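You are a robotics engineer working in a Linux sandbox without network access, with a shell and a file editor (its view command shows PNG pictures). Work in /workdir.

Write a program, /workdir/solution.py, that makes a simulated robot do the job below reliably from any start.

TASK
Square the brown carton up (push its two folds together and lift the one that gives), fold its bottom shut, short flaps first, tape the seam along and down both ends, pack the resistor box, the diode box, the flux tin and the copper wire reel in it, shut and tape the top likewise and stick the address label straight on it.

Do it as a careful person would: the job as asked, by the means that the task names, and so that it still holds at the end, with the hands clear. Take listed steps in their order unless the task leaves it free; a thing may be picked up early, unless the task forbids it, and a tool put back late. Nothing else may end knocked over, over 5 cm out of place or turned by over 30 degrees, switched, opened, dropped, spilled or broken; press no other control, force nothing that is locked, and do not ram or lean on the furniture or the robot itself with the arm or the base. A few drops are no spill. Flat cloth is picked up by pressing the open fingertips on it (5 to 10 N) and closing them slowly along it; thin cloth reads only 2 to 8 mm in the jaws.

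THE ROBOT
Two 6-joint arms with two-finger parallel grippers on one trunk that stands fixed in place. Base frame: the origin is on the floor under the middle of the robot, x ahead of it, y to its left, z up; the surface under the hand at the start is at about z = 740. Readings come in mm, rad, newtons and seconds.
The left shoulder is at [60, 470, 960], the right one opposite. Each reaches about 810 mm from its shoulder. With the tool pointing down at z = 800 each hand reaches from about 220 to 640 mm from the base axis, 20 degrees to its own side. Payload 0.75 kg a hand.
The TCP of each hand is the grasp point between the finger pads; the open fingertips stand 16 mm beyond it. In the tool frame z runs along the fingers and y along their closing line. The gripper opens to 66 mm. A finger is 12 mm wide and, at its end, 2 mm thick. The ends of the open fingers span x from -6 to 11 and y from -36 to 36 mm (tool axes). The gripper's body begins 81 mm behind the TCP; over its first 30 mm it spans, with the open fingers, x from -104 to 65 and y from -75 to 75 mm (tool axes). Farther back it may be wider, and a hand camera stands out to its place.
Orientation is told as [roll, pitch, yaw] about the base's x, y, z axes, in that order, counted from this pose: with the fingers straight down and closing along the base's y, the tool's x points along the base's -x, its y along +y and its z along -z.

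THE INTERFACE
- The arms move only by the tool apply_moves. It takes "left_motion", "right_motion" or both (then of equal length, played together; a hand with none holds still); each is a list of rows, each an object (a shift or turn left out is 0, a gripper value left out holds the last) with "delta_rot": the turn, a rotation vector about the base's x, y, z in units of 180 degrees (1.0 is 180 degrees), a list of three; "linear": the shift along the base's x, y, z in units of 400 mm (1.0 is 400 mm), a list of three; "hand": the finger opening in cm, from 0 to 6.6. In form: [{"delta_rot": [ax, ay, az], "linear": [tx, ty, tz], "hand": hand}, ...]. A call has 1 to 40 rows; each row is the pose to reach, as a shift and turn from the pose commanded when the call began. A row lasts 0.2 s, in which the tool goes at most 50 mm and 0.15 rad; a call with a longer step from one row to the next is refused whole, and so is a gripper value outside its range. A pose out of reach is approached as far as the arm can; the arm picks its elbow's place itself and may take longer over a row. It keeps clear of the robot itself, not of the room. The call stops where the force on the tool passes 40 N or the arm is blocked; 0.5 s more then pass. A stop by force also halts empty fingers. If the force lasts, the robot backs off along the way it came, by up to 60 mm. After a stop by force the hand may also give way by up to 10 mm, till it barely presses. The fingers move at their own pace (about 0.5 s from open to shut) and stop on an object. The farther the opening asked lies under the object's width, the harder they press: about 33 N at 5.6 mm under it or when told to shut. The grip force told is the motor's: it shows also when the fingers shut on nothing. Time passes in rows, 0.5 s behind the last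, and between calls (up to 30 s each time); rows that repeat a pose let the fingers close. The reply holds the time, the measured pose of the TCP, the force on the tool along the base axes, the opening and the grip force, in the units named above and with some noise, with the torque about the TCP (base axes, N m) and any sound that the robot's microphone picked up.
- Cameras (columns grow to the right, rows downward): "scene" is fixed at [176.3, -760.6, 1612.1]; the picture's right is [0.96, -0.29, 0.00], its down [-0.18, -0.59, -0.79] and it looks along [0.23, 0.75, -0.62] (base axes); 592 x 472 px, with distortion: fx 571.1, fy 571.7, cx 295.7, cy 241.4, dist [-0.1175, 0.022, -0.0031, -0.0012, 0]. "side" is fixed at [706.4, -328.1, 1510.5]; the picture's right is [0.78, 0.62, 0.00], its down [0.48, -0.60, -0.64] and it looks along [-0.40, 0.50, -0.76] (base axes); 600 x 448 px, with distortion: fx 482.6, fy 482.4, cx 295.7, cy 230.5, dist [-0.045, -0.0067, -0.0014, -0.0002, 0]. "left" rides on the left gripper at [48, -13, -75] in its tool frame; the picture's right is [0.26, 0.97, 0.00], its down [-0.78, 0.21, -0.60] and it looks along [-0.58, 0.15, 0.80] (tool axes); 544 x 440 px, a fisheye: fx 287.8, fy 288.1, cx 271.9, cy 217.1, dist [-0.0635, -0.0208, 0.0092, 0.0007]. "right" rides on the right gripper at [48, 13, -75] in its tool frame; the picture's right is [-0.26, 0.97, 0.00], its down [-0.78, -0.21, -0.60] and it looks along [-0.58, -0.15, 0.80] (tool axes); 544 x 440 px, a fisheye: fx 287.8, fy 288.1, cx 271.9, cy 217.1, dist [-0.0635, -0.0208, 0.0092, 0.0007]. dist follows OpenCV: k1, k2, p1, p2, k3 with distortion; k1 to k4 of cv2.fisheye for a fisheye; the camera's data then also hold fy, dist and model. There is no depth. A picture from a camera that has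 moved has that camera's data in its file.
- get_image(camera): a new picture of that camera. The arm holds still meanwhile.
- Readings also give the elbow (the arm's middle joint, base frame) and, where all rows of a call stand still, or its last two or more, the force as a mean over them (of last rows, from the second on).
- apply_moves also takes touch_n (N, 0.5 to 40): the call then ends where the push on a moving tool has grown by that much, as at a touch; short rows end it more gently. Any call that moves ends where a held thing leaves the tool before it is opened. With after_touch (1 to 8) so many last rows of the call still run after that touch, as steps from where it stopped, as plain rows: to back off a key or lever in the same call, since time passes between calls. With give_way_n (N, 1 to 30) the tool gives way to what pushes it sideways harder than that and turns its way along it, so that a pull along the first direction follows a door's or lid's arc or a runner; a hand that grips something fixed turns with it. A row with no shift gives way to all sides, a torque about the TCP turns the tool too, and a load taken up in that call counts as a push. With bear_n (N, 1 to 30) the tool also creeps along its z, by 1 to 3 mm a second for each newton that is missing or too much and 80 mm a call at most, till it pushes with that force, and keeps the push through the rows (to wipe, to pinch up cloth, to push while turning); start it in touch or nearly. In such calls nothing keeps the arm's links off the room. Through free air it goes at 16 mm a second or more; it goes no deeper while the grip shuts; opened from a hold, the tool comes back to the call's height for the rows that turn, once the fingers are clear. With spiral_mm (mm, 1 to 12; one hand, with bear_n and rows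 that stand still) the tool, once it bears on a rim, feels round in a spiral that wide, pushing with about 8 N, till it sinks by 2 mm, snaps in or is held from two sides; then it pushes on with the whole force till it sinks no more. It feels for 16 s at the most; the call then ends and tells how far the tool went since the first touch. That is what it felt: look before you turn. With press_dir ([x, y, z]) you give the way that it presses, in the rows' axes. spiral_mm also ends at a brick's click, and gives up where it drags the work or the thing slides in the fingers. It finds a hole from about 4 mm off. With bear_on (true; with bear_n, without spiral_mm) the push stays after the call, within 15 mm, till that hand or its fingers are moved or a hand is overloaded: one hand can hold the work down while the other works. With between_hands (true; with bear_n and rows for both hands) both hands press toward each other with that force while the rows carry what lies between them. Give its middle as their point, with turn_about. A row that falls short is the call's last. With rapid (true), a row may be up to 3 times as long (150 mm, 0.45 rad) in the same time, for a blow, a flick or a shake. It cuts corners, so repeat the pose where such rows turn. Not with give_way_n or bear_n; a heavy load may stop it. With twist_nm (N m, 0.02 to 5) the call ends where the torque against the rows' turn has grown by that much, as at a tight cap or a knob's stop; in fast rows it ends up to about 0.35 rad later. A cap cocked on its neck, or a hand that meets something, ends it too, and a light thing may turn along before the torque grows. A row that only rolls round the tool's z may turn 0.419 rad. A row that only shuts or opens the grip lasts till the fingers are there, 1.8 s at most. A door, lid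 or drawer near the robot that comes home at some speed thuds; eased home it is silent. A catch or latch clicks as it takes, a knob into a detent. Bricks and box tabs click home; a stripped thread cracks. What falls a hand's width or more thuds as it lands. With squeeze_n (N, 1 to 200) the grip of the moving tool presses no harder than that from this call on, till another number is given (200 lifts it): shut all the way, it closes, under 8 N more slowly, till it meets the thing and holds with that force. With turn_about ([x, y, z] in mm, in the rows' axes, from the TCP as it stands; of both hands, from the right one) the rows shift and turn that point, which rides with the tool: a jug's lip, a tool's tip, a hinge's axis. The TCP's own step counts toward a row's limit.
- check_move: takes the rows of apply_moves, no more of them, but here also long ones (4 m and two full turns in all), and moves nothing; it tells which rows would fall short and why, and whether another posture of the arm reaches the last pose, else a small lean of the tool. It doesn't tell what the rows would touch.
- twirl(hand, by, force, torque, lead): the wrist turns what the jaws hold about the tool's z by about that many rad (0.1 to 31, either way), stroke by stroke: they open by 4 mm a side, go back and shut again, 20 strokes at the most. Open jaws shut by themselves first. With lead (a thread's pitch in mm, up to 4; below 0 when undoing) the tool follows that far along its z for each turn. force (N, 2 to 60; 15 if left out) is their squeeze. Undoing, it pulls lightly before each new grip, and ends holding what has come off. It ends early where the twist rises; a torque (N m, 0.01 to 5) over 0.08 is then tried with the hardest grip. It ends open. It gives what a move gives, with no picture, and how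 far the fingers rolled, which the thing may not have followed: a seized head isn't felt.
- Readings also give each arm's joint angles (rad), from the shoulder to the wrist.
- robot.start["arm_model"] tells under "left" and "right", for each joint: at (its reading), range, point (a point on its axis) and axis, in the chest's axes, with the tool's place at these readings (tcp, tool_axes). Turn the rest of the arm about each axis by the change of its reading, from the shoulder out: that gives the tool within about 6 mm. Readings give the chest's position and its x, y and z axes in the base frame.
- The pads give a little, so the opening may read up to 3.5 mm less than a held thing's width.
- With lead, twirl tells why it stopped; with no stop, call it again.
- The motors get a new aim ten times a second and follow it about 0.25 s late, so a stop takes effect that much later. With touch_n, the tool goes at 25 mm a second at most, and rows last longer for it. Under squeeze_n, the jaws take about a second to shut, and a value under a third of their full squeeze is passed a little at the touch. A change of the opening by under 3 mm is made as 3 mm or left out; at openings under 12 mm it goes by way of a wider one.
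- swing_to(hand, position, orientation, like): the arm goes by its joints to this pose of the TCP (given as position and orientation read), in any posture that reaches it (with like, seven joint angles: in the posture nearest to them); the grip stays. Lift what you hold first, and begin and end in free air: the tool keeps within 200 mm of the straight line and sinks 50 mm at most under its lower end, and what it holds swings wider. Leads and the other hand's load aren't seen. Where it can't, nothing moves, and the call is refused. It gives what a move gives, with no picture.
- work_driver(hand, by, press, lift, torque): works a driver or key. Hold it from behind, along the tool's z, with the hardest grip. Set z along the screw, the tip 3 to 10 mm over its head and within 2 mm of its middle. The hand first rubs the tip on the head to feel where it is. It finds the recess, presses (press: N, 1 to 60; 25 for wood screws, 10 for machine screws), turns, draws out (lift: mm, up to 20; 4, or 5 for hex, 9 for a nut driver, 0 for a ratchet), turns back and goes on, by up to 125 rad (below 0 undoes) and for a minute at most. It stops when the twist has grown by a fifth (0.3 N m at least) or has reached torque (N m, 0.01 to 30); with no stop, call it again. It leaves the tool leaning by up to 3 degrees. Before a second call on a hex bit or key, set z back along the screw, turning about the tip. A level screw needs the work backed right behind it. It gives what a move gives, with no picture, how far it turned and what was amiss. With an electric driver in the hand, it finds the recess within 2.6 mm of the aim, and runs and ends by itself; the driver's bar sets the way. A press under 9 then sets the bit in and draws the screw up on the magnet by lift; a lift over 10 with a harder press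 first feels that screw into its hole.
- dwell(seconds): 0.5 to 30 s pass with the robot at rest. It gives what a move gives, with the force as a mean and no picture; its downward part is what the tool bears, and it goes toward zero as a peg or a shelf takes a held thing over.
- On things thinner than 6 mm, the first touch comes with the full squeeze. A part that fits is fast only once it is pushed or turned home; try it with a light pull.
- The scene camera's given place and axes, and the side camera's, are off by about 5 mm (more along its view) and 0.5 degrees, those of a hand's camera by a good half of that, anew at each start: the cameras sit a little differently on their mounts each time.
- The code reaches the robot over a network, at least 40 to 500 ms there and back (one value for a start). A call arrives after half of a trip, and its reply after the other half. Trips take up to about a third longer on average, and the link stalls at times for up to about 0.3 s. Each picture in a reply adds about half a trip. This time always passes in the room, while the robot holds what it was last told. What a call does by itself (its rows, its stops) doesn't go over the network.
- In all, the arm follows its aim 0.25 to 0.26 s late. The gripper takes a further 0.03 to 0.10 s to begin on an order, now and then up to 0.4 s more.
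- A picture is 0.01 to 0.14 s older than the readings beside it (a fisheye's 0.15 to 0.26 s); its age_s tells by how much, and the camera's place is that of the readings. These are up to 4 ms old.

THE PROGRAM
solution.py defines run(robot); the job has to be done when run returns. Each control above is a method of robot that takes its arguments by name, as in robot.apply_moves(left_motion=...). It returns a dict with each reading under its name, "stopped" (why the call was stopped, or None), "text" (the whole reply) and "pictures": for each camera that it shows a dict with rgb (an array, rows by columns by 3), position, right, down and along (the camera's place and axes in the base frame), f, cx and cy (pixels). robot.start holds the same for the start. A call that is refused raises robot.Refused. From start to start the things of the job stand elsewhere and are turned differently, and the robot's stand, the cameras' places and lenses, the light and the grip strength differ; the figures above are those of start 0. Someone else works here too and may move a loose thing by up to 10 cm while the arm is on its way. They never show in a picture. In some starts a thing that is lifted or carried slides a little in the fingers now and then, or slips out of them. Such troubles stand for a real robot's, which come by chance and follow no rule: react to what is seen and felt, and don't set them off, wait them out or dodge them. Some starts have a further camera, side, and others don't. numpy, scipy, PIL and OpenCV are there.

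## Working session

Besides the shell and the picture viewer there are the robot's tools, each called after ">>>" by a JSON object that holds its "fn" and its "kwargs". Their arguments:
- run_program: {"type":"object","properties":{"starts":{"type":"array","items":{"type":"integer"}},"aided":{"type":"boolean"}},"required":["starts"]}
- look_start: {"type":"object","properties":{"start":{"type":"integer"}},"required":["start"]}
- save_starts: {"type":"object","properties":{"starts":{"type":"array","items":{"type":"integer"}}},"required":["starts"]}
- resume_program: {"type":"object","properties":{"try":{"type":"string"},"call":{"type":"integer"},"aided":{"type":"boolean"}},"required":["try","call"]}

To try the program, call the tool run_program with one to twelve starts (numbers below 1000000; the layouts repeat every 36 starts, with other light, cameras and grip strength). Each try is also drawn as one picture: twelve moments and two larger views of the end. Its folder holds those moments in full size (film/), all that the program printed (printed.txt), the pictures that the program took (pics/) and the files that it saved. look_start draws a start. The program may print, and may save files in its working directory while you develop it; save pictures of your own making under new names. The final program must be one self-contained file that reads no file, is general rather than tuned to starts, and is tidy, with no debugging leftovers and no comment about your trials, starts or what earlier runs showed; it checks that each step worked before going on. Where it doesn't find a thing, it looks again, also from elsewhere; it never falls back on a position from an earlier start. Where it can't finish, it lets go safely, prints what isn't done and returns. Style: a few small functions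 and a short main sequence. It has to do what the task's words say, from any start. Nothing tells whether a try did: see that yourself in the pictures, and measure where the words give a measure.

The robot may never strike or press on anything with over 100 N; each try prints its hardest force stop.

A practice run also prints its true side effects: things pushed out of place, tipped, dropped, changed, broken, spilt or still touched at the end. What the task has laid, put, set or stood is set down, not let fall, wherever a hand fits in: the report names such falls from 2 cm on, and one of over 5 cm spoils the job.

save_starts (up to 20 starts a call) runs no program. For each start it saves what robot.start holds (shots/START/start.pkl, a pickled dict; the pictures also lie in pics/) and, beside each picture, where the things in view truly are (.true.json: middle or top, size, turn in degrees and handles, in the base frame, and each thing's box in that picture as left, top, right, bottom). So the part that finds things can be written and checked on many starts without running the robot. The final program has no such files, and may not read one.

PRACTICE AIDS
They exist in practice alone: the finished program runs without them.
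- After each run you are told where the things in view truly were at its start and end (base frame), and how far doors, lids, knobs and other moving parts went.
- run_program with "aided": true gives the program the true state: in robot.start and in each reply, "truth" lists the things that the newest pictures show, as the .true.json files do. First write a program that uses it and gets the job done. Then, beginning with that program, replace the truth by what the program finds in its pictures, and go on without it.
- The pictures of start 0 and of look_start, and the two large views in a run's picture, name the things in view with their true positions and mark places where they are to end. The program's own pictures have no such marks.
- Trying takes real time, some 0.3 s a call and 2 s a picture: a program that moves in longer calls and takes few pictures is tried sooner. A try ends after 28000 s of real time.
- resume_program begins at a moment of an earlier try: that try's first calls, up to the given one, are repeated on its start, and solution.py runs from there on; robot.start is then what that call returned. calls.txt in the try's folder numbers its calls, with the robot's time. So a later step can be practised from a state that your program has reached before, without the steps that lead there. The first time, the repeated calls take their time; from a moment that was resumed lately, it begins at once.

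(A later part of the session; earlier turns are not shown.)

```bash
cd /workdir; sed -n 421,834p src/p4_steps.py
```

```text
            clamp(g, g.left)
        box = beside(g.carton, LEFT)
        fold(g, lambda angle, off: {RIGHT: on_flap(box, 'near', angle, off, aim(20, 50), 58, 50)}, 0, 120, 0)
        g.carton = box.shifted(-4, near=60, shear=87)
        require(find_carton(g).shape['near'] > 42, 'the near one springs back')
    clamp(g, g.right)
    if LEFT in g.holding:
        unclamp(g, g.left)
    expect(g)
    if find_carton(g).shape['far'] < 42:
        box = beside(g.carton, RIGHT)
        fold(g, lambda angle, off: {LEFT: on_flap(box, 'far', angle, off, aim(-90, 20), 58, -48)}, 0, 105, 0)
        expect(g, far=55)
        require(find_carton(g).shape['far'] > 42, 'the far one springs back')
    crease(g, 'far')
    unclamp(g, g.right)


def push_shorts(g, box):
    def station(angle, off):
        radius = np.interp(angle, (0, 60, 100), (62, 58, 48))
        return {LEFT: on_flap(box, 'far', angle, off, aim(0, -10), radius),
                RIGHT: on_flap(box, 'near', angle, off, aim(28, 60), radius)}

    fold(g, station, min(box.shape['near'], box.shape['far']), 108, 0)
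    expect(g, near=max(56, box.shape['near']), far=max(56, box.shape['far']))


@step('fold the short flaps', tries=4)
def fold_shorts(g):
    box = find_carton(g)
    if min(box.shape['near'], box.shape['far']) < 45:
        push_shorts(g, box)
    for flap in ('far', 'near'):
        if find_carton(g).shape[flap] < 87:
            crease(g, flap)
    box = find_carton(g)
    require(min(box.shape['near'], box.shape['far']) > 85, 'they spring back')


@step('fold the long flaps')
def fold_longs(g):
    box = find_carton(g)

    def station(angle, off):
        radius = np.interp(angle, (0, 90), (62, 46))
        return {LEFT: on_flap(box, 'left', angle, off, aim(-90, 28), radius, -45),
                RIGHT: on_flap(box, 'right', angle, off, aim(62, 62), radius, -45)}

    fold(g, station, min(box.shape['left'], box.shape['right']), 100, 60)
    expect(g, left=47, right=47)
    box = find_carton(g)
    require(min(box.shape['left'], box.shape['right']) > 38, 'they spring back')


# ---------------------------------------------------------------- moving the carton about

def on_wall(hand, box, roll, lean, inward):
    """Both fingertips on a long wall, their line rolled in it, the tool leaning up off its normal."""
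    R = turn(Y, roll) @ aim(-90 * SIDE[hand], 90 - lean)
    return box.pose((0, SIDE[hand] * (79 - inward + 5.5 * sin(lean)), 0), R, vec(3.5, 0, 16))


def squeeze(g, box, force):
    g.left.push, g.right.push = -force * box.R[:, 1], force * box.R[:, 1]


def sidestep(box, y, yaw):
    """The carton moved square to its long walls till its middle is at y, and turned."""
    way = turn(Z, (box.yaw + yaw) / 2) @ Y
    return Place(box.p + way * (y - box.p[1]) / way[1], yaw, **box.shape)


def shove(g, box, goal):
    """Push the carton to the right by its left wall."""
    def pose(place, inward):
        return raised(on_wall(LEFT, place, 0, 50, inward), 10)

    g.travel({LEFT: raised(pose(box, -35), 90)}, OPEN)
    g.left.go(pose(box, -20), exact=True)
    g.left.go(pose(box, 0), pose(goal, 0), mm=7, hold=1)
    g.left.go(pose(goal, -25), raised(pose(goal, -40), 90), mm=15)
    g.carton = goal


def steer(g, box, goal):
    """Lead the carton between both hands."""
    def station(place, inward, up=10):
        return raised({LEFT: on_wall(LEFT, place, 15, 50, inward),
                       RIGHT: on_wall(RIGHT, place, -place.yaw, 50, inward)}, up)

    g.travel(station(box, -35, 100), OPEN)
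    g.go(station(box, -20), exact=True)
    squeeze(g, box, 3)
    g.go(station(box, 1), station(goal, 1), mm=6, rad=0.04, hold=1)
    squeeze(g, box, 0)
    g.go(station(goal, -25), station(goal, -45, 110), mm=15)
    g.carton = goal


def sweep(g, box, goal, wall, side):
    """Push the carton to one side by a wall at that y, reaching down from above."""
    def pose(place, back, z):
        R = aim(-90, -8 if side > 0 else 20)
        return place.pose((0, wall - side * back, z), R, vec(9 if side > 0 else -2, 0, 16))

    g.travel({LEFT: pose(box, 30, 150)}, OPEN)
    g.left.go(pose(box, 22, 70), exact=True)
    g.left.go(pose(box, 16, 28), pose(box, 0, 28), pose(goal, 0, 28), mm=9, hold=1)
    g.left.go(pose(goal, 22, 40), pose(goal, 30, 150), mm=15)
    g.carton = goal


def nudge(g, box, way):
    """Push the carton along its length by an end wall."""
    end = -np.sign(way)

    def pose(out, z):
        return box.pose((end * (114 + out), 0, z), aim(90 + 90 * end, 15), vec(-2, 0, 16))

    g.travel({LEFT: pose(35, 140)}, OPEN)
    g.left.go(pose(20, 60), exact=True)
    g.left.go(pose(14, 15), pose(0, 15), pose(-abs(way), 15), mm=8, hold=1)
    g.left.go(pose(25 - abs(way), 30), pose(40 - abs(way), 140), mm=15)
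    g.carton = box.shifted(way)


@step('set the carton straight', tries=4)
def line_up(g):
    box = find_carton(g)
    if box.p[1] > 215:
        shove(g, box, sidestep(box, 195, box.yaw))
        box = find_carton(g)
    ahead = sidestep(box, 186, 35).p[0] - 378
    if abs(ahead) > 11:
        nudge(g, box, -ahead * cos((box.yaw + 35) / 2))
        box = find_carton(g)
    if abs(box.p[1] - 186) > 10 or abs(box.yaw - 35) > 4:
        steer(g, box, sidestep(box, 186, 35))
        box = find_carton(g)
    require(abs(box.p[1] - 186) < 14 and abs(box.yaw - 35) < 6, 'it does not follow')


@step('tip the carton over')
def tip_over(g):
    """Pinch the carton by its long walls and roll it onto an end wall, its open top to the robot."""
    box = find_carton(g)
    if box.shape['lie'] == 'on end':
        return
    if abs(box.yaw) > 6:
        steer(g, box, sidestep(box, 200, 0))
    box = find_carton(g).shifted(-20, 0, 14)
    keys = np.array([(*box.p, box.yaw, 0), (*box.p + 20 * Z, box.yaw, 0), (410, 200, 962, 0, 10),
                     (410, 200, 962, 0, 75), (410, 200, 910, 0, 90), (410, 200, 872, 0, 90)])

    def station(key, inward, up=0):
        return {hand: on_wall(hand, Place(key[:3] + up * Z, key[3]), key[4], 5 - key[4] / 18, inward)
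                for hand in HANDS}

    g.travel(station(keys[0], -30))
    g.go(station(keys[0], -12), width={LEFT: OPEN, RIGHT: 0}, hold=2, exact=True)
    squeeze(g, box, 8)
    g.go(station(keys[0], 3), mm=4, hold=2)
    g.go(*[station(a + (b - a) * t, 3) for a, b in zip(keys, keys[1:]) for t in (1 / 3, 2 / 3, 1)],
         mm=8, rad=0.06, hold=1)
    squeeze(g, box, 0)
    g.carton = carton_at((396, 200, 854), 0, lie='on end', closed=True, shear=87)
    g.go(station(keys[-1], -15), mm=4)
    g.go(station(keys[-1], -60, 160))
    require(find_carton(g).shape['lie'] == 'on end', 'it has slipped back')


@step('stand the carton on its bottom')
def stand_on_bottom(g):
    if find_carton(g).shape['lie'] == 'on end':
        stand_up(g, vec(-96, 0, 112), 10, carton_at((385, 182, 792.5), 32, closed=True, shear=92), 0)
        unclamp(g, g.left)
    require(find_carton(g).shape['lie'] == 'standing', 'it has slipped back')


# ---------------------------------------------------------------- packing

@step('open the long flaps wide')
def splay(g):
    box = find_carton(g)

    def station(angle, off):
        return {LEFT: on_flap(box, 'left', angle, -off, aim(0, -10), 56),
                RIGHT: on_flap(box, 'right', angle, -off, aim(5, 45), 56)}

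    start = max(box.shape['left'], box.shape['right'])
    g.travel(raised(station(start, 28), 70), 0)
    g.go(raised(station(start, 28), 35), exact=True)
    g.go(station(start, 25), *[station(angle, 3) for angle in np.linspace(start, -100, 11)], mm=6, hold=10)
    g.go(station(-70, 8), station(-50, 8), raised(station(-40, 20), 70), mm=10)
    expect(g, left=-50, right=-50)
    box = find_carton(g)
    require(max(box.shape['left'], box.shape['right']) < -40, 'they spring back')


@step('move the open carton')
def haul(g, y, yaw):
    box = find_carton(g)
    side = np.sign(y - box.p[1])
    sweep(g, box, sidestep(box, y, yaw), 75 * side, side)
    require(abs(find_carton(g).p[1] - y) < 15, 'it does not follow')


# Each good's corner of the carton: toward its far end and toward its left wall.
SLOTS = dict(zip(GOODS, ((-1, -1), (1, -1), (-1, 1), (1, 1))))


@step('pack the {}')
def pack(g, name):
    length, width, height = GOODS[name]
    end, side = SLOTS[name]
    box = find_carton(g)
    draw_out(g, name)
    pick(g, g.left, name)
    tip = 34 * end, side * (76 - length / 2 + (length - width) / 3), 748 + height - 14 - box.p[2]
    set_down(g.left, box.pose(tip, turn(Y, -10 * end) @ aim(90 * side - 12 * (side > 0), 20)), 190)
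    del g.known[name]
    expect(g)


def pack_all(g):
    splay(g)
    haul(g, 285, 5)
    for name in GOODS:
        find_good(g, name)
    while g.known:
        pack(g, max(g.known, key=lambda name: min(best_grasp(LEFT, g.known[name], obstacles(g, name))[0], 2)))
    haul(g, 184, 30)


# ---------------------------------------------------------------- taping

def hold_down(g, box):
    """Press both long flaps shut with the right hand's open fingertips."""
    pose = box.pose((-20, 0, 55), aim(25, 45), vec(7, 0, 16))
    g.travel({RIGHT: raised(pose, 80)}, 65)
    g.right.go(raised(pose, 55), exact=True)
    g.right.go(raised(pose, 2), mm=8)
    g.right.go(raised(pose, -3), push=(0, 0, -14), hold=3)
    g.holding.add(RIGHT)
    expect(g, left=90, right=90)


def take_gun(g):
    """Grip the handle, raise the gun on its nose and let it swing in the jaws till it hangs down."""
    gun, arm = find_gun(g), g.left
    g.gun_home = g.gun_home or gun
    g.travel({LEFT: gun.pose((-88, -39, 160), aim(0, 0))}, 45)
    arm.go(gun.pose((-88, -19, 21), aim(0, 0)), exact=True)
    arm.go(gun.pose((-88, -19, -8), aim(0, 0)), mm=10, exact=True)
    arm.grip(0)
    require(17 < arm.width() < 27, 'the handle is not in the fingers')
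    arm.weight = 3
    arm.go(*[gun.pose(vec(138, -19, -29) + turn(Y, angle) @ (-226, 0, 37), aim(0, np.interp(angle, (10, 50), (0, 20))),
                      np.zeros(3)) for angle in (10, 20, 30, 40, 50, 60, 68)], mm=15)
    arm.weight, g.grip = 4.5, hanging(88)
    arm.go((vec(480, 500, 1100), aim(-15, 20)), (vec(440, 400, 1190), aim(-55, 35)), mm=20)
    tilt = 56
    for _ in range(4):
        arm.go((vec(440, 400, 1200), aim(-55, tilt)), mm=20, hold=2)
        arm.go((vec(470, 380, 1190), aim(-63, tilt - 24)), mm=20, exact=True)
        angle = find_gun_in_hand(g)[0]
        if angle > 118:
            return
        tilt += min(123 - angle, 12)
    raise Setback('the tape gun does not swing round')


def put_gun_back(g):
    """Set the gun on its nose and lay it down where it was first taken from."""
    arm, home = g.left, g.gun_home
    if g.grip is None or arm.width() < 15:
        g.grip = None
        return
    with contextlib.suppress(Setback):
        arm.shift(z=max(1, 1000 - arm.tip(g.grip[1])[2]), push=(0, 0, 0))
    arm.go((vec(440, 400, 1190), aim(-45, g.grip[0] - 87)), mm=20)
    with contextlib.suppress(Setback):
        find_gun_in_hand(g)
    angle, roller = g.grip
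    reach, steep = gun_axes(angle).T @ (roller - TIP), max(76, angle - 47)

    def pose(slope, up=0):
        tip = vec(160, -51, up - 29) + turn(Y, slope) @ (vec(-11, 0, 29) - reach)
        return home.pose(np.maximum(tip, (-200, -200, -20)), aim(0, (angle - steep) * min(1, slope / 60)))

    arm.go(pose(steep, 100), pose(steep, 25), mm=20, exact=True)
    arm.weight = 1
    arm.go(pose(steep, -4), mm=6, hold=2)
    arm.go(*[pose(slope, -4 * (slope > 40)) for slope in (70, 60, 50, 35, 20, 10, 0)], mm=8, hold=1)
    arm.weight, g.grip = 0, None
    arm.grip(45)
    arm.shift(0, -10, 150)


def roll_tape(g, box):
    """One pass: up the far wall, along the seam and down the near wall, then cut."""
    arm, top = g.left, box.shifted(z=55)

    def pose(x, z, lean, y=0):
        """The roller's place from the middle of the top, and the gun's lean."""
        angle, roller = g.grip
        return top.pose((x, y, z), turn(Y, lean) @ np.array([-Z, X, -Y]).T @ gun_axes(angle).T, roller)

    def roll(*points, **options):
        g.sounds = ''
        arm.go(*[pose(*point) for point in points], **options)
        return g.sounds.count('rip')

    def roll_wall(end, lean, heights, rips):
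        """Press harder each time till the tape is heard; the gun yields, so the roller runs 20 mm lower than told."""
        for depth in (44, 54, 64):
            rips -= roll(*[(end * (125 - depth), z + 20, lean) for z in heights], mm=3.5, hold=2)
            if rips <= 0:
                return

    arm.lever = g.grip[1]
    roll((145, 20, 17, 100), (140, -35, 17, 45), (135, -50, 17), mm=20, exact=True)
    find_gun_in_hand(g)
    roll((120, -52, 17), mm=5)
    roll_wall(1, 17, (-58, -58, -58, -8), 3)
    roll((90, 30, 15), (84, 31, 14), (74, 18, 14), mm=3.5, hold=1)
    laid = roll((72, 9, 14), push=(0, 0, -10), mm=4, hold=3) + roll((30, 9, 10), mm=5, hold=1)
    require(laid >= 2, 'the tape does not catch')
    side = top.pose((-20, -60, 0), aim(55, 48))
    g.right.shift(z=25, push=(0, 0, 0))
    g.right.go(raised(side, 25), width=20, exact=True)
    g.right.go(raised(side, 2), mm=6)
    g.right.go(raised(side, -3), push=(0, 0, -16), hold=3)
    roll((-40, 9, -5), (-112, 9, -18), mm=5, hold=1)
    roll((-122, 16, -30), (-138, 8, -56), push=(0, 0, 0), mm=5, hold=1)
    roll((-138, -5, -56), exact=True)
    find_gun_in_hand(g)
    roll((-120, -5, -56), mm=4)
    roll_wall(-1, -56, (-14, -14, -14, -56), 1)
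    roll((-105, -48, -38), mm=4, rad=0.04, hold=2)
    roll((-150, -45, -38), mm=5, hold=1)
    roll((-160, 35, -33), mm=8)
    roll((-140, 85, -20, 40), mm=15)
    arm.lever = TIP


@step('tape the seam', tries=5)
def tape(g):
    if g.carton.shape['left'] == 90 and not len(untaped(g)):
        return
    line_up(g)
    hold_down(g, g.carton)
    box = find_carton(g)
    take_gun(g)
    roll_tape(g, box)
    g.right.shift(0, -30, 60, push=(0, 0, 0))
    g.holding.clear()
    g.right.travel(REST[RIGHT])
    put_gun_back(g)
    expect(g)
    require(not len(untaped(g)), 'the tape does not cover the seam and both ends')


def shut(g):
    fold_shorts(g)
    fold_longs(g)
    tape(g)


# ---------------------------------------------------------------- the label

def label_pose(label, x=0, y=0, z=0):
    """The right hand's flat pinch on the free end of a label."""
    return label.pose((x - 42, y - 15, z), turn(Y, 20) @ aim(50, 90, -90))


def take_label(g):
    g.survey = None
    label, arm = find_label(g), g.right
    g.travel({})
    arm.swing(label_pose(label, -45, -45, 120), -1)
    arm.go(label_pose(label, -35, -40, 15), width=24, exact=True)
    arm.go(label_pose(label, -20, -24, 3), mm=6, exact=True)
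    arm.go(label_pose(label), mm=5, exact=True)
    arm.grip(0)
    arm.go(*[label_pose(label, x, 0, z) for x, z in ((-5, 8), (-12, 25), (-25, 50), (-40, 90), (-40, 130))], mm=6)
    g.holding.add(RIGHT)


def lay_label(g, spot):
    def finger(x, z):
        return spot.pose((x, 0, z), aim(-80, 10))

    g.right.go(label_pose(spot, 12, 0, 100), label_pose(spot, 12, 0, 70), exact=True)
    g.right.go(*[label_pose(spot, x, 0, z) for x, z in ((12, 55), (8, 40), (4, 25), (1, 12), (0, 8))], mm=4, hold=1)
    g.left.travel(finger(25, 100), 40)
    g.left.go(finger(25, 25), exact=True)
    g.left.go(finger(25, -2), push=(0, 0, -8), mm=5, hold=3)
    g.right.grip(12)
    g.right.go(label_pose(spot, -25, -30, 8), mm=4)
    g.right.go(label_pose(spot, -60, -90, 60), label_pose(spot, -60, -120, 140))
    g.holding.clear()
    g.left.go(finger(25, 15), finger(-35, 15), push=(0, 0, 0))
    g.left.go(finger(-35, -2), push=(0, 0, -8), mm=5, hold=3)
    g.left.go(finger(-35, 100), push=(0, 0, 0))
    g.right.swing(REST[RIGHT], 1)


@step('stick the label on')
def stick_label(g):
    box = find_carton(g)
    take_label(g)
    lay_label(g, box.shifted(0, -32, 54))
```

```bash
cd /workdir; cat src/p2_camera.py src/p3_find.py src/p3c_look.py
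```

```text
# ---------------------------------------------------------------- the hand cameras

class View:
    """A picture of a hand's camera, with the place that it was truly taken from."""

    def __init__(self, hand, q, picture):
        self.hand, self.q, self.rgb = hand, q, picture['rgb']
        self.focal, self.centre = vec(picture['f'], picture['fy']), vec(picture['cx'], picture['cy'])
        self.lens = vec(*picture['dist'])
        axes = Rotation.from_matrix(np.transpose([picture[k] for k in ('right', 'down', 'along')]))
        p, R = forward(hand, q)
        self.on_tool = R.T @ (picture['position'] - p), R.T @ axes.as_matrix()

    def correct(self, offsets, mount):
        p, R = self.tool = forward(self.hand, self.q + offsets)
        self.p = p + R @ (self.on_tool[0] + mount[:3])
        self.R = R @ cv2.Rodrigues(mount[3:])[0] @ self.on_tool[1]
        return self

    def pixels(self, points):
        c = (points - self.p) @ self.R
        out = np.hypot(c[..., 0], c[..., 1]) + 1e-9
        angle = np.minimum(np.arctan2(out, c[..., 2]), 1.4)
        bent = angle * np.polyval([*self.lens[::-1], 1], angle * angle)
        return c[..., :2] * (bent / out)[..., None] * self.focal + self.centre

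    def rays(self, pixels):
        """Unit directions in the camera's axes."""
        flat = cv2.fisheye.undistortPoints(((pixels - self.centre) / self.focal)[None], np.eye(3), self.lens)[0]
        rays = np.c_[flat, np.ones(len(flat))]
        return rays / norm(rays)[:, None]


def photograph(arm):
    arm.rig.wait(0.5)
    arm.rig.call('get_image', camera=arm.hand)
    return View(arm.hand, arm.joints(), arm.rig.last['pictures'][arm.hand]).correct(arm.offsets, arm.mount)


def features(view):
    grey = cv2.cvtColor(view.rgb, cv2.COLOR_RGB2GRAY)
    keys, looks = cv2.SIFT_create(contrastThreshold=0.012).detectAndCompute(grey, None)
    uv, size = np.array([k.pt for k in keys]) - 0.25, np.array([k.size for k in keys])
    u, v = uv.round().astype(int).T
    good = (cv2.blur(grey, (5, 5))[v, u] > 0.3 * np.percentile(grey, 80)) & (size < 14)
    good &= norm(uv - view.centre) < 262
    return uv[good], np.sqrt(looks / looks.sum(1, keepdims=True))[good], size[good]


def matches(views):
    """For each spot seen in two views: the views' numbers, its two rays and its weight."""
    found, rows = [features(view) for view in views], []
    for (i, (uv_i, looks_i, size_i)), (j, (uv_j, looks_j, size_j)) in itertools.combinations(enumerate(found), 2):
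        unlike = 1 - looks_i @ looks_j.T
        best, (first, second) = unlike.argmin(1), np.sort(unlike, 1)[:, :2].T
        good = (unlike.argmin(0)[best] == np.arange(len(best))) & (first < 0.6 * second)
        a = np.flatnonzero(good & (norm(uv_i - uv_j[best]) > 4))
        if len(a):
            weight = 1 / (1 + len(a) / 60) / (1 + (size_i[a] ** 2 + size_j[best[a]] ** 2) / 64)
            rows.append((np.full(len(a), i), np.full(len(a), j), views[i].rays(uv_i[a]),
                         views[j].rays(uv_j[best[a]]), weight))
    return [np.concatenate(column) for column in zip(*rows)]


# How far off an arm's joints and its camera's place and axes are expected to be.
ERROR_SCALE = np.r_[np.radians([1.2, 1.2, 1.2, 3, 2, 4]), [2.5] * 3, [0.004] * 3]


def fit_errors(views):
    """The errors of both arms that make the rays to each spot meet, and the share that do."""
    i, j, ray_i, ray_j, weight = matches(views)

    def misses(x):
        errors = dict(zip(HANDS, x.reshape(2, 12) * ERROR_SCALE))
        for view in views:
            view.correct(*np.split(errors[view.hand], 2))
        p, R = np.array([view.p for view in views]), np.array([view.R for view in views])
        a, b, base = np.einsum('nij,nj->ni', R[i], ray_i), np.einsum('nij,nj->ni', R[j], ray_j), p[j] - p[i]
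        across, level = np.cross(base, a), (a * b).sum(1)
        depth = (base * (a - level[:, None] * b)).sum(1) / (1 - level ** 2 + 1e-9)
        return (across * b).sum(1) / np.hypot(norm(across), norm(np.cross(base, b))), depth

    x = np.zeros(24)
    for scale in np.r_[np.geomspace(0.06, 0.002, 10), [0.002] * 3]:
        miss, depth = misses(x)
        J = np.transpose([misses(x + 1e-3 * step)[0] - miss for step in np.eye(24)]) / 1e-3
        w = weight * (depth > 60) * (depth < 1200) * (scale / (scale ** 2 + miss ** 2)) ** 2
        x -= np.linalg.solve(J.T @ (J * w[:, None]) + np.eye(24), J.T @ (w * miss) + x)
    return x.reshape(2, 12) * ERROR_SCALE, (abs(misses(x)[0]) < 0.003).mean()


# Tool poses (x, y, z, heading, tilt, spin) that show the table in many postures of each arm.
CALIBRATION = {
    RIGHT: [(300, -60, 1020, 20, 5, 0), (440, -60, 900, 0, -10, -15), (260, 100, 910, 0, 30, -70),
            (380, -30, 970, 40, 50, -90), (460, -120, 1030, 105, 65, 105), (250, 150, 920, 85, 50, 65),
            (320, -160, 980, 65, 70, 105), (280, 40, 920, 0, 70, 110), (280, -180, 910, 25, 50, 20)],
    LEFT: [(330, 420, 1050, 0, 0, 0), (330, 220, 1050, -20, 5, 0), (520, 430, 990, -130, 35, -105),
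           (460, 40, 910, -80, 25, 55), (250, 50, 910, 10, 50, -95), (390, 160, 910, -25, 55, -100),
           (320, 40, 1040, 35, 55, 100), (410, 250, 920, -45, 55, 100), (330, 440, 1010, -50, 55, 100),
           (260, 110, 940, -75, 40, -35), (280, 460, 1130, -15, 45, 110)]}


# ---------------------------------------------------------------- the shapes of the things

GOODS = {'resistor box': (84, 50, 30), 'diode box': (66, 44, 28), 'flux tin': (51, 51, 26),
         'copper wire reel': (52, 52, 32)}
# For each flap: the outward normal of its wall, and how far out and up its hinge is.
HINGES = {'near': (-X, 110, 47), 'far': (X, 110, 47), 'right': (-Y, 75, 51), 'left': (Y, 75, 51)}
# How the standing carton is turned in each of its other ways to lie.
LIES = {'standing': np.eye(3), 'on end': turn(Y, -90), 'lying': turn(Y, -90) @ turn(Z, -90)}


def carton_at(p, yaw, **shape):
    """The flaps' angles are those at its upper end; closed tells of the other end."""
    return Place(p, yaw, **{'lie': 'standing', 'shear': 90, 'closed': False, **dict.fromkeys(HINGES, 0), **shape})


FLAT_SHAPE = carton_at((0, 0, 0), 0, lie='lying', shear=2).shape


def beside(box, hand):
    """The frame of a square carton that shares the long wall on this side with a sheared one."""
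    shear = box.shape['shear']
    return box.shifted(SIDE[hand] * 75 * cos(shear), SIDE[hand] * 75 * (sin(shear) - 1))


def carton_plates(shape):
    """The walls and flaps as blocks (middle, axes, half sizes) in the carton's frame."""
    across, lie, plates = vec(cos(shape['shear']), sin(shape['shear']), 0), LIES[shape['lie']], []
    for flap, (outward, reach, height) in HINGES.items():
        if outward[0]:
            middle, along, half = outward * reach, across * outward[0], 75
        else:
            middle, along, half = across * reach * outward[1], -X * outward[1], 110
        normal = np.cross(along, Z)
        middle = middle + 2 * normal
        plates.append((middle, np.c_[along, Z, normal], vec(half, height, 2)))
        for end, angle in ((1, shape[flap]), (-1, 90 * shape['closed'])):
            R = turn(along, -end * angle) @ np.c_[along, Z, normal]
            plates.append((middle + end * (height * Z + 38 * R[:, 1]), R, vec(half - 1, 38, 2)))
    return [(lie @ p, lie @ R, half) for p, R, half in plates]


CORNERS = np.array(list(itertools.product((-1, 1), repeat=3)))
EDGES = np.array([pair for pair in itertools.combinations(CORNERS, 2) if norm(pair[0] - pair[1]) == 2])


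def edges_of(blocks):
    """The two ends of each edge of the blocks."""
    return np.vstack([p + EDGES * half @ R.T for p, R, half in blocks])


def block_of(thing):
    if 'size' in thing.shape:
        return thing.p, thing.R, vec(*thing.shape['size']) / 2
    corners = edges_of(carton_plates(thing.shape)).reshape(-1, 3)
    return thing.point(*(corners.max(0) + corners.min(0)) / 2), thing.R, np.ptp(corners, axis=0) / 2


def outline(good, margin):
    """Points round a good's footprint."""
    length, width, _ = good.shape['size']
    angles = np.arange(0, 360, 15)
    ring = np.c_[cos(angles), sin(angles), 0 * angles]
    if length > width:
        ring /= abs(ring).max(1, keepdims=True)
    return good.p + ring * (length / 2 + margin, width / 2 + margin, 0) @ good.R.T


def gun_axes(angle):
    """The gun's axes in the tool frame when it has swung by an angle in the jaws."""
    return turn(Y, angle) @ DOWN


def hanging(angle, slid=(0, 0, 0)):
    """The grip on the gun: the angle that it has swung by, and its roller in the tool frame."""
    return angle, gun_axes(angle) @ (vec(234, -34, 0) + slid)


# ---------------------------------------------------------------- looking for things

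CAMERA, CLEAR_SIGHT = vec(48, 0, -75), turn(Y, -14) @ Z


def viewpoint(arm, point, distance, heading, tilt):
    """A free pose, near the one wished for, whose camera has the point clear of the fingers."""
    room = arm.gauge()

    def pose(way):
        return at(point, aim(heading + way[0], tilt + way[1]), CAMERA + (distance + way[2]) * CLEAR_SIGHT)

    ways = itertools.product((0, -15, 15, -30, 30), (0, -10, 10, 20), (0, 50))
    return pose(max(ways, key=lambda way: min(room(inverse(arm.hand, pose(way))), 35) - norm(way) / 8))


def look(arm):
    return prepare(photograph(arm), arm.blind, arm.table)


def looks(g, sights):
    """Pictures of the free hands from their sights, and then from elsewhere, as long as asked for."""
    for shift in (0, 30, -30):
        hands = [hand for hand in sights if hand not in g.holding]
        for hand in hands:
            point, distance, heading, tilt = sights[hand]
            pose = viewpoint(g.arms[hand], point, distance + abs(shift), heading + shift, tilt)
            g.arms[hand].travel(pose, OPEN)
        yield [look(g.arms[hand]) for hand in hands]


def first_found(name, fit, attempts):
    for views in attempts:
        place = fit(views)
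        if place is not None:
            return place
    raise Setback(f'the {name} is not to be seen')


def survey(g):
    """Looks at the right part of the table; the last one serves as long as nothing is touched."""
    if g.survey:
        yield g.survey
    for g.survey in looks(g, {LEFT: (vec(480, 130, TABLE), 430, -50, 10), RIGHT: (vec(410, -20, TABLE), 380, 45, 0)}):
        yield g.survey


def find_good(g, name, arm=None):
    close = [[look(arm)]] if arm else []
    g.known[name] = first_found(name, lambda views: fit_good(g, name, views), itertools.chain(close, survey(g)))
    return g.known[name]


def find_label(g):
    g.label = first_found('label', lambda views: fit_label(g, views), survey(g))
    return g.label


def find_gun(g):
    point = (g.gun.p if g.gun else vec(450, 560, 770)) - (45, 30, 0)
    g.gun = first_found('tape gun', lambda views: fit_gun(g, views), looks(g, {LEFT: (point, 330, 15, 5)}))
    return g.gun


def find_gun_in_hand(g):
    views = (prepare(photograph(g.left), g.left.blind & False, g.left.table) for _ in range(2))
    g.grip = first_found('tape gun', lambda view: fit_grip(g, view), views)
    return g.grip


def find_carton(g):
    """Refine the carton as it is expected, unless it was seen and not touched since."""
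    if g.carton is None or g.carton is not g.seen:
        point = block_of(g.carton)[0] if g.carton else vec(450, 280, TABLE)
        flat = g.carton is None or g.carton.shape['shear'] < 10
        sights = {LEFT: (point, 430, -75, 5 if flat else 25), RIGHT: (point, 450 if flat else 400, 60, 32)}
        enough = (views for views in itertools.accumulate(looks(g, sights)) if len(views) > 1)
        g.carton = g.seen = first_found('carton', lambda views: fit_carton(g, views), enough)
    return g.carton


def untaped(g):
    """The spots of the seam, from the far wall to the near one, that no picture shows tape on."""
    box, bare = find_carton(g), np.ones(len(SEAM), bool)
    sights = {LEFT: (box.point(90, 0, 40), 270, box.yaw - 150, 25), RIGHT: (box.point(-90, 0, 40), 330, 45, 35)}
    for views in itertools.islice(looks(g, sights), 2):
        bare &= ~tape_seen(box, views)
        if not bare.any():
            break
    return np.flatnonzero(bare)
```

```bash
cd /workdir; cat src/p3b_fit.py
```

```text
# ---------------------------------------------------------------- what pictures show

BLURS = (6, 3, 1.5, 0.7)
# Colours as hues() tells them, less the table's, and how much each of the three values may differ.
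TINTS = {'blue': ((-0.6, -0.73, -0.3), (0.3, 0.35, 0.8)), 'red': ((0.68, -0.2, -0.65), (0.3, 0.25, 0.8)),
         'yellow': ((0.08, 0.85, 0), (0.2, 0.4, 0.6)), 'orange': ((0.22, 0.5, -0.4), (0.15, 0.3, 0.6)),
         'black': ((-0.18, -0.29, -1.5), (0.2, 0.2, 0.7)), 'pale': ((-0.22, -0.35, 0.2), (0.18, 0.18, 0.6)),
         'maroon': ((0.55, -0.22, -1.3), (0.3, 0.25, 0.9)), 'card': ((0, 0, -0.15), (0.1, 0.15, 0.35)),
         'slit': ((0, 0, -1.2), (0.3, 0.3, 0.6))}


def blurred(image, sigma):
    return cv2.GaussianBlur(np.float32(image), (0, 0), sigma)


def sample(image, pixels):
    """An image's values at pixels; 0 outside it."""
    flat = np.float32(pixels).reshape(-1, 2)
    rows = np.resize(flat, (len(flat) // 1000 + 1, 1000, 2))
    values = cv2.remap(image, rows, None, cv2.INTER_LINEAR).reshape(-1, *image.shape[2:])
    return values[:len(flat)].reshape(pixels.shape[:-1] + image.shape[2:])


def hues(view):
    """How red, how yellow and how bright each pixel is."""
    red, green, blue = cv2.split(np.log(blurred(view.rgb, 0.7) + 8))
    return np.dstack([red - green, green - blue, green])


def blind_spots(views):
    """Where a hand's pictures never show anything but its own black fingers and their rim."""
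    brightest = np.max([cv2.blur(view.rgb[..., 1], (3, 3)) for view in views], axis=0)
    dark = brightest < 0.45 * np.sort(brightest, axis=None)[-30000]
    return cv2.dilate(np.uint8(dark), np.ones((7, 7))) > 0


def table_colour(views, blind):
    spots = np.mgrid[300:640:10, -130:580:10, TABLE:TABLE + 1].reshape(3, -1).T
    found = np.vstack([sample(hues(view) * ~blind[..., None], view.pixels(spots)) for view in views])
    return np.median(found[found[:, 2] > 3], axis=0)


def prepare(view, blind, table):
    """Give a view its edges, from much blurred to sharp: their strength at twice their angle, and 1 if not blind."""
    view.blind, view.hues = blind, hues(view) - np.float32(table)
    dx, dy = (cv2.Sobel(view.hues, -1, *order) for order in ((1, 0), (0, 1)))
    power = (dx * dx + dy * dy).sum(2)
    usual = blurred(power, 3) + 8 * np.median(power[~blind])
    edges = np.dstack([(dy * dy - dx * dx).sum(2), -2 * (dx * dy).sum(2), usual]) * (~blind / usual)[..., None]
    view.edges = [blurred(edges, sigma) for sigma in BLURS]
    return view


def tint_maps(view, tint, wanted):
    """How much each pixel has a tint, or lacks it, from much blurred to sharp."""
    middle, spread = TINTS[tint]
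    like = np.exp(-norm((view.hues - middle) / spread) ** 4 / 4)
    return [blurred((like if wanted else 1 - like) * ~view.blind, sigma) for sigma in BLURS]


def on_edges(view, pieces, level):
    """For each piece of a line: how well it lies on an edge that runs its way, whether it is in view, its length."""
    ends = view.pixels(pieces)
    run, middle = (ends[..., 1, :] - ends[..., 0, :]) @ (1, 1j) + 0.01, (ends[..., 0, :] + ends[..., 1, :]) / 2
    found = sample(view.edges[level], middle)
    return (found[..., :2] @ (1, -1j) * run / run.conj()).real, found[..., 2], abs(run)


# ---------------------------------------------------------------- patterns, and where they fit

def strokes(ends, count=8):
    """Lines cut into short pieces, all given by their ends."""
    ends = np.reshape(ends, (-1, 2, 3))
    points = np.linspace(ends[:, 0], ends[:, 1], count + 1)
    return np.stack([points[:-1], points[1:]], axis=2).reshape(-1, 2, 3)


def rectangle(x, y, z, half_x, half_y):
    corners = (x, y, z) + vec((-1, -1, 0), (1, -1, 0), (1, 1, 0), (-1, 1, 0)) * (half_x, half_y, 0)
    return strokes(np.stack([corners, np.roll(corners, 1, axis=0)], axis=1), 6)


def circle(x, y, z, radius, first=0, last=360, count=24):
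    angles = np.linspace(first, last, count + 1)
    points = (x, y, z) + radius * np.c_[cos(angles), sin(angles), 0 * angles]
    return np.stack([points[:-1], points[1:]], axis=1)


def good_pattern(name):
    """A pattern holds a thing's edges, and lines on and round it with the tint that they have or lack."""
    (x, y, z), tint = vec(*GOODS[name]) / 2, dict(zip(GOODS, ('blue', 'red', 'yellow', 'black')))[name]
    if x == y:
        return [circle(0, 0, z, x)], [(circle(0, 0, z, x - 5), tint, True), (circle(0, 0, z, x + 6), tint, False)]
    return ([rectangle(0, 0, z, x, y), rectangle(0, -0.24 * y, z, x - 3, 0.62 * y)],
            [(rectangle(0, 0, z, x - 1.5, y - 1.5), tint, True), (rectangle(x / 2, 0.7 * y, z, x / 3, 2), tint, True),
             (rectangle(0, -0.24 * y, z, x - 7, 0.4 * y), 'pale', True)])


LABEL = ([rectangle(0, 0, 0, 57, 38)],
         [(rectangle(0, 0, 0, 52, 33), 'pale', True), (rectangle(0, 0, 0, 62, 43), 'pale', False)])
SLITS = strokes([(-125, 35, 3), (-53, 35, 3), (53, 35, 3), (125, 35, 3)])
FLAT = ([rectangle(0, 0, 3, 127, 187), SLITS],
        [(SLITS, 'slit', True), (np.vstack([SLITS + 10 * Y, SLITS - 10 * Y, SLITS * (0.35, 1, 1)]), 'card', True)])
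# The tape gun from above: its handle, the roll on its hub, and the roller.
ROLLER = vec(142.5, -51.5, 0)
GUN = ([rectangle(-89, -18, 15, 64, 11), circle(39, 9.5, 25, 36), circle(39, 9.5, 25, 53), circle(*ROLLER + 27 * Z, 11)],
       [(rectangle(-89, -18, 18, 59, 6), 'red', True), (circle(39, 9.5, 25, 30), 'red', True),
        (circle(39, 9.5, 25, 45), 'orange', True)])
# The gun from below, as the hand that holds it sees it: the end of its plate, the handle and the roll.
HELD_GUN = ([strokes([(-36.3, -33, -29), (-36.3, 23, -29), (-36.3, -33, -25.5), (-36.3, 23, -25.5),
                      (-36.3, 23, -29), (0, 23, -29), (-152, -25, -10), (-152, -11, -10),
                      (-145, -7.2, -11), (-45, -7.2, -11), (-145, -28.8, -11), (-45, -28.8, -11)]),
             circle(39, 9.5, 26, 53, 125, 188, 8), circle(39, 9.5, -23, 53.3, 90, 135, 4)],
            [(rectangle(-96, -18, -13, 51, 7), 'maroon', True), (circle(39, 9.5, 18, 53, 120, 165, 4), 'orange', True),
             (strokes([(-147, -3, -13), (-45, -3, -13), (-157, -25, -10), (-157, -11, -10)]), 'maroon', False)])


def pattern_score(pattern, views, place):
    """A function that tells how well a pattern fits in each view; place(points, ways) puts it in the room."""
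    pieces, patches = np.vstack(pattern[0]), pattern[1]
    maps = [[tint_maps(view, *patch[1:]) for patch in patches] for view in views]

    def score(ways, level):
        edges, spots, rows = place(pieces, ways), [place(patch[0].mean(1), ways) for patch in patches], []
        for view, tints in zip(views, maps):
            found, in_view, _ = np.mean(on_edges(view, edges, level), axis=-1)
            colours = [sample(tint[level], view.pixels(points)).mean(1) for tint, points in zip(tints, spots)]
            rows.append(np.prod(colours, axis=0) ** (1 / len(colours)) * (0.3 + found / (in_view + 0.1)))
        return np.array(rows)
    return score


def best_of(score, ways, level, count):
    scores = np.hstack([score(some, level).sum(0) for some in np.array_split(ways, len(ways) // 500 + 1)])
    return ways[np.argsort(-scores)[:count]]


def search(score, ways, step, rounds):
    """Improve the best ways by trying others round each; a round gives the sharpness and how many are kept."""
    rng = np.random.default_rng(0)
    for level, kept in rounds:
        best = best_of(score, ways, level, kept)[:, None]
        near = np.hstack([best, best + rng.normal(size=(len(best), 16 + 60 // kept, len(step))) * step * BLURS[level]])
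        ways = near[range(len(best)), score(np.vstack(near), level).sum(0).reshape(len(best), -1).argmax(1)]
    return ways[0]


ROUNDS = (0, 40), (1, 40), (1, 20), (2, 10), (2, 5), (3, 2), (3, 1), (3, 1)


def round_about(way, spread, count):
    return np.vstack([way, way + np.random.default_rng(0).uniform(-1, 1, (count, len(way))) * spread])


def placed(points, ways, z):
    """Points of a thing for each of its ways (x, y, yaw) to stand."""
    R = Rotation.from_euler('z', ways[:, 2:], degrees=True).as_matrix()
    moved = points.reshape(-1, 3) @ R.transpose(0, 2, 1) + np.c_[ways[:, :2], np.full(len(ways), z)][:, None]
    return moved.reshape(len(ways), *points.shape)


def in_hand(points, ways):
    """Points of the gun in the tool frame, for each way (its angle, the TCP's place on it) to hold it."""
    R = Rotation.from_euler('y', ways[:, :1], degrees=True).as_matrix() @ DOWN
    return ((points.reshape(-1, 3) - ways[:, None, 1:]) @ R.transpose(0, 2, 1)).reshape(len(ways), *points.shape)


def locate(pattern, views, low, high, yaws, least=0.7, **shape):
    """The place between two level corners where a pattern fits, or None."""
    score = pattern_score(pattern, views, lambda points, ways: placed(points, ways, low[2]))
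    grid = np.mgrid[low[0]:high[0]:7, low[1]:high[1]:7, :1].reshape(3, -1).T
    ways = best_of(score, np.vstack([grid + (0, 0, yaw) for yaw in yaws]), 0, 1500)
    way = search(score, ways, vec(0.6, 0.6, np.ptp(yaws) ** 0.5 / 20), ROUNDS[1:])
    QUALITY[:] = score(way[None], 3)[:, 0]
    if score(way[None], 3).max() > least:
        return Place((*way[:2], low[2]), way[2], **shape)


QUALITY = []


def fit_good(g, name, views):
    length, width, height = size = GOODS[name]
    yaws = range(-180, 180, 20) if length > width else [0]
    return locate(good_pattern(name), views, (230, -200, TABLE + height / 2), (720, 420), yaws, size=size)


def fit_label(g, views):
    return locate(LABEL, views, (400, -150, TABLE + 75), (680, 220), range(-30, 31, 10), 0.6)


def fit_gun(g, views):
    return locate(GUN, views, (300, 400, TABLE + 29), (620, 700), range(-40, 41, 8), 1)


def fit_grip(g, view):
    """The angle that the gun has swung by in the jaws, and its roller in the tool frame."""
    p, R = view.tool
    score = pattern_score(HELD_GUN, [view], lambda points, ways: p + in_hand(points, ways) @ R.T)
    way = search(score, round_about(vec(112, -105, -18, -3), (30, 25, 2, 16), 6000), vec(0.2, 0.4, 0.15, 0.3), ROUNDS)
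    QUALITY[:] = score(way[None], 3)[:, 0]
    if score(way[None], 3).max() > 0.7:
        return way[0], in_hand(ROLLER, way[None])[0]


# ---------------------------------------------------------------- fitting the carton

def in_sight(eye, pieces, blocks):
    """The pieces that no block hides from an eye."""
    p, R, half = map(np.array, zip(*blocks))
    start, way = (eye - p)[:, None] @ R, (pieces.mean(1) - eye) @ R + 1e-9
    reach = (half[:, None] - 0.3) / abs(way)
    enter, leave = (-start / way - reach).max(2), (-start / way + reach).min(2)
    return pieces[~(enter < np.minimum(leave, 1)).any(0)]


def shares(ends):
    """A weight for each piece in a picture, so that pieces on top of each other count once."""
    a, b = np.complex64(ends @ (1, 1j)).T
    run = b - a + 0.01
    off = ((a + b)[:, None] - (a + b)) / (2 * run)
    i, j = np.nonzero((abs(off.real) < 0.5) & (abs(off.imag) < 6 / abs(run)))
    return 1 / np.bincount(i, np.exp(-(off.imag[i, j] * abs(run[j])) ** 2 / 8) * np.cos(np.angle(run[i] / run[j])) ** 8)


def carton_score(box, views, doubt=0.0):
    """A function that tells, in pixels of edge, how well a carton of this shape fits at ways near its own."""
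    plates = carton_plates(box.shape)
    edges = edges_of(plates)
    pieces = strokes(edges[norm(edges[:, 1] - edges[:, 0]) > 6])
    shown = [in_sight(box.local(view.p), pieces, plates) for view in views]
    weights = [shares(view.pixels(box.p + its @ box.R.T)) for view, its in zip(views, shown)]

    def score(ways, level):
        rows = [on_edges(view, placed(its, ways, box.p[2]), level) for view, its in zip(views, shown)]
        return np.array([(found - doubt * in_view) * length @ w for (found, in_view, length), w in zip(rows, weights)])
    return score


def merit(box, views, level=3, doubt=0.0):
    return carton_score(box, views, doubt)(vec([*box.p[:2], box.yaw]), level).sum()


def align(box, views, spread, count, rounds):
    ways = np.vstack([round_about(vec(*box.p[:2], box.yaw), np.divide(spread, k), count // k ** 2) for k in (1, 4)])
    way = search(carton_score(box, views), ways, vec(0.6, 0.6, 0.3), rounds)
    return Place((*way[:2], box.p[2]), way[2], **box.shape)


def refine(expected, views):
    """Move the carton, shear it and turn its flaps till it fits."""
    def best(trials, level, doubt=0.0):
        return max(trials, key=lambda trial: merit(trial, views, level, doubt) - 3 * abs(trial.shape['shear'] - shear)
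                   - 0.5 * sum(abs(trial.shape[flap] - expected.shape[flap]) for flap in HINGES))

    shear = expected.shape['shear']
    box = align(expected, views, (120, 110, 36), 6000, ROUNDS[:5])
    box = best([align(box.shifted(shear=shear + more), views, (12, 12, 4), 150, ROUNDS[4:7]) for more in range(-8, 9, 4)], 2)
    folded = expected.shape['left'] > 38
    if folded:
        box = best([box.shifted(left=angle, right=angle) for angle in (47, 90)], 2, 0.2)
    loose = () if box.shape['lie'] != 'standing' or box.shape['left'] == 90 else ('left', 'right') if folded else HINGES
    for level, changes in ((1, range(-54, 55, 6)), (2, range(-9, 10, 3)), (3, range(-2, 3))):
        for flap in loose:
            most = 115 if HINGES[flap][0][0] else 62
            box = best([box.shifted(**{flap: min(most, box.shape[flap] + more)}) for more in changes], level)
        box = best([box.shifted(shear=box.shape['shear'] + more) for more in range(-2, 3)], max(level, 2))
        box = align(box, views, (0, 0, 0), 0, [(max(level, 2), 1)] * 3)
    return box


def fit_carton(g, views):
    """The carton as it is expected, or else lying as it did when it was last seen, or None."""
    guesses = [g.carton] + [g.seen] * bool(g.seen and abs(g.seen.p[2] - g.carton.p[2]) > 5)
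    for guess in guesses:
        if guess is None or guess.shape['shear'] < 10:
            flat = locate(FLAT, views, (270, 90, TABLE + 5), (610, 400), range(-40, 41, 5), 0.55, **FLAT_SHAPE)
            return flat and align(flat, views, (3, 3, 1), 50, ROUNDS[4:])
        box = refine(guess, views)
        QUALITY[:] = [merit(box, views) / (merit(box, views) - merit(box, views, doubt=1))]
        if merit(box, views, doubt=0.58) > 0:
            return box


# Spots that the tape has to cover, in the shut carton's frame, each with the normal of its face.
SEAM = np.array([(114, 0, z, *X) for z in (13, 30, 45)] + [(x, 0, 55, *Z) for x in np.linspace(102, -102, 13)]
                + [(-114, 0, z, *-X) for z in (45, 30, 13)])


def tape_seen(box, views):
    """Whether each spot of the seam is more orange than the card to both sides of it."""
    points, normals = box.p + SEAM[:, :3] @ box.R.T, SEAM[:, 3:] @ box.R.T
    seen = np.zeros(len(SEAM), bool)
    for view in views:
        across = points[:, None] + np.outer((-45, -11, 11, 45), box.R[:, 1])
        red, _, blue = sample(np.float32(cv2.blur(view.rgb, (3, 3))), view.pixels(across)).T
        pale = (blue + 1) / (red + 1)
        facing = ((view.p - points) * normals).sum(1) > 0.2 * norm(view.p - points)
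        seen |= facing & (pale[1:3].min(0) < 0.82 * pale[[0, 3]].min(0))
    return seen
```

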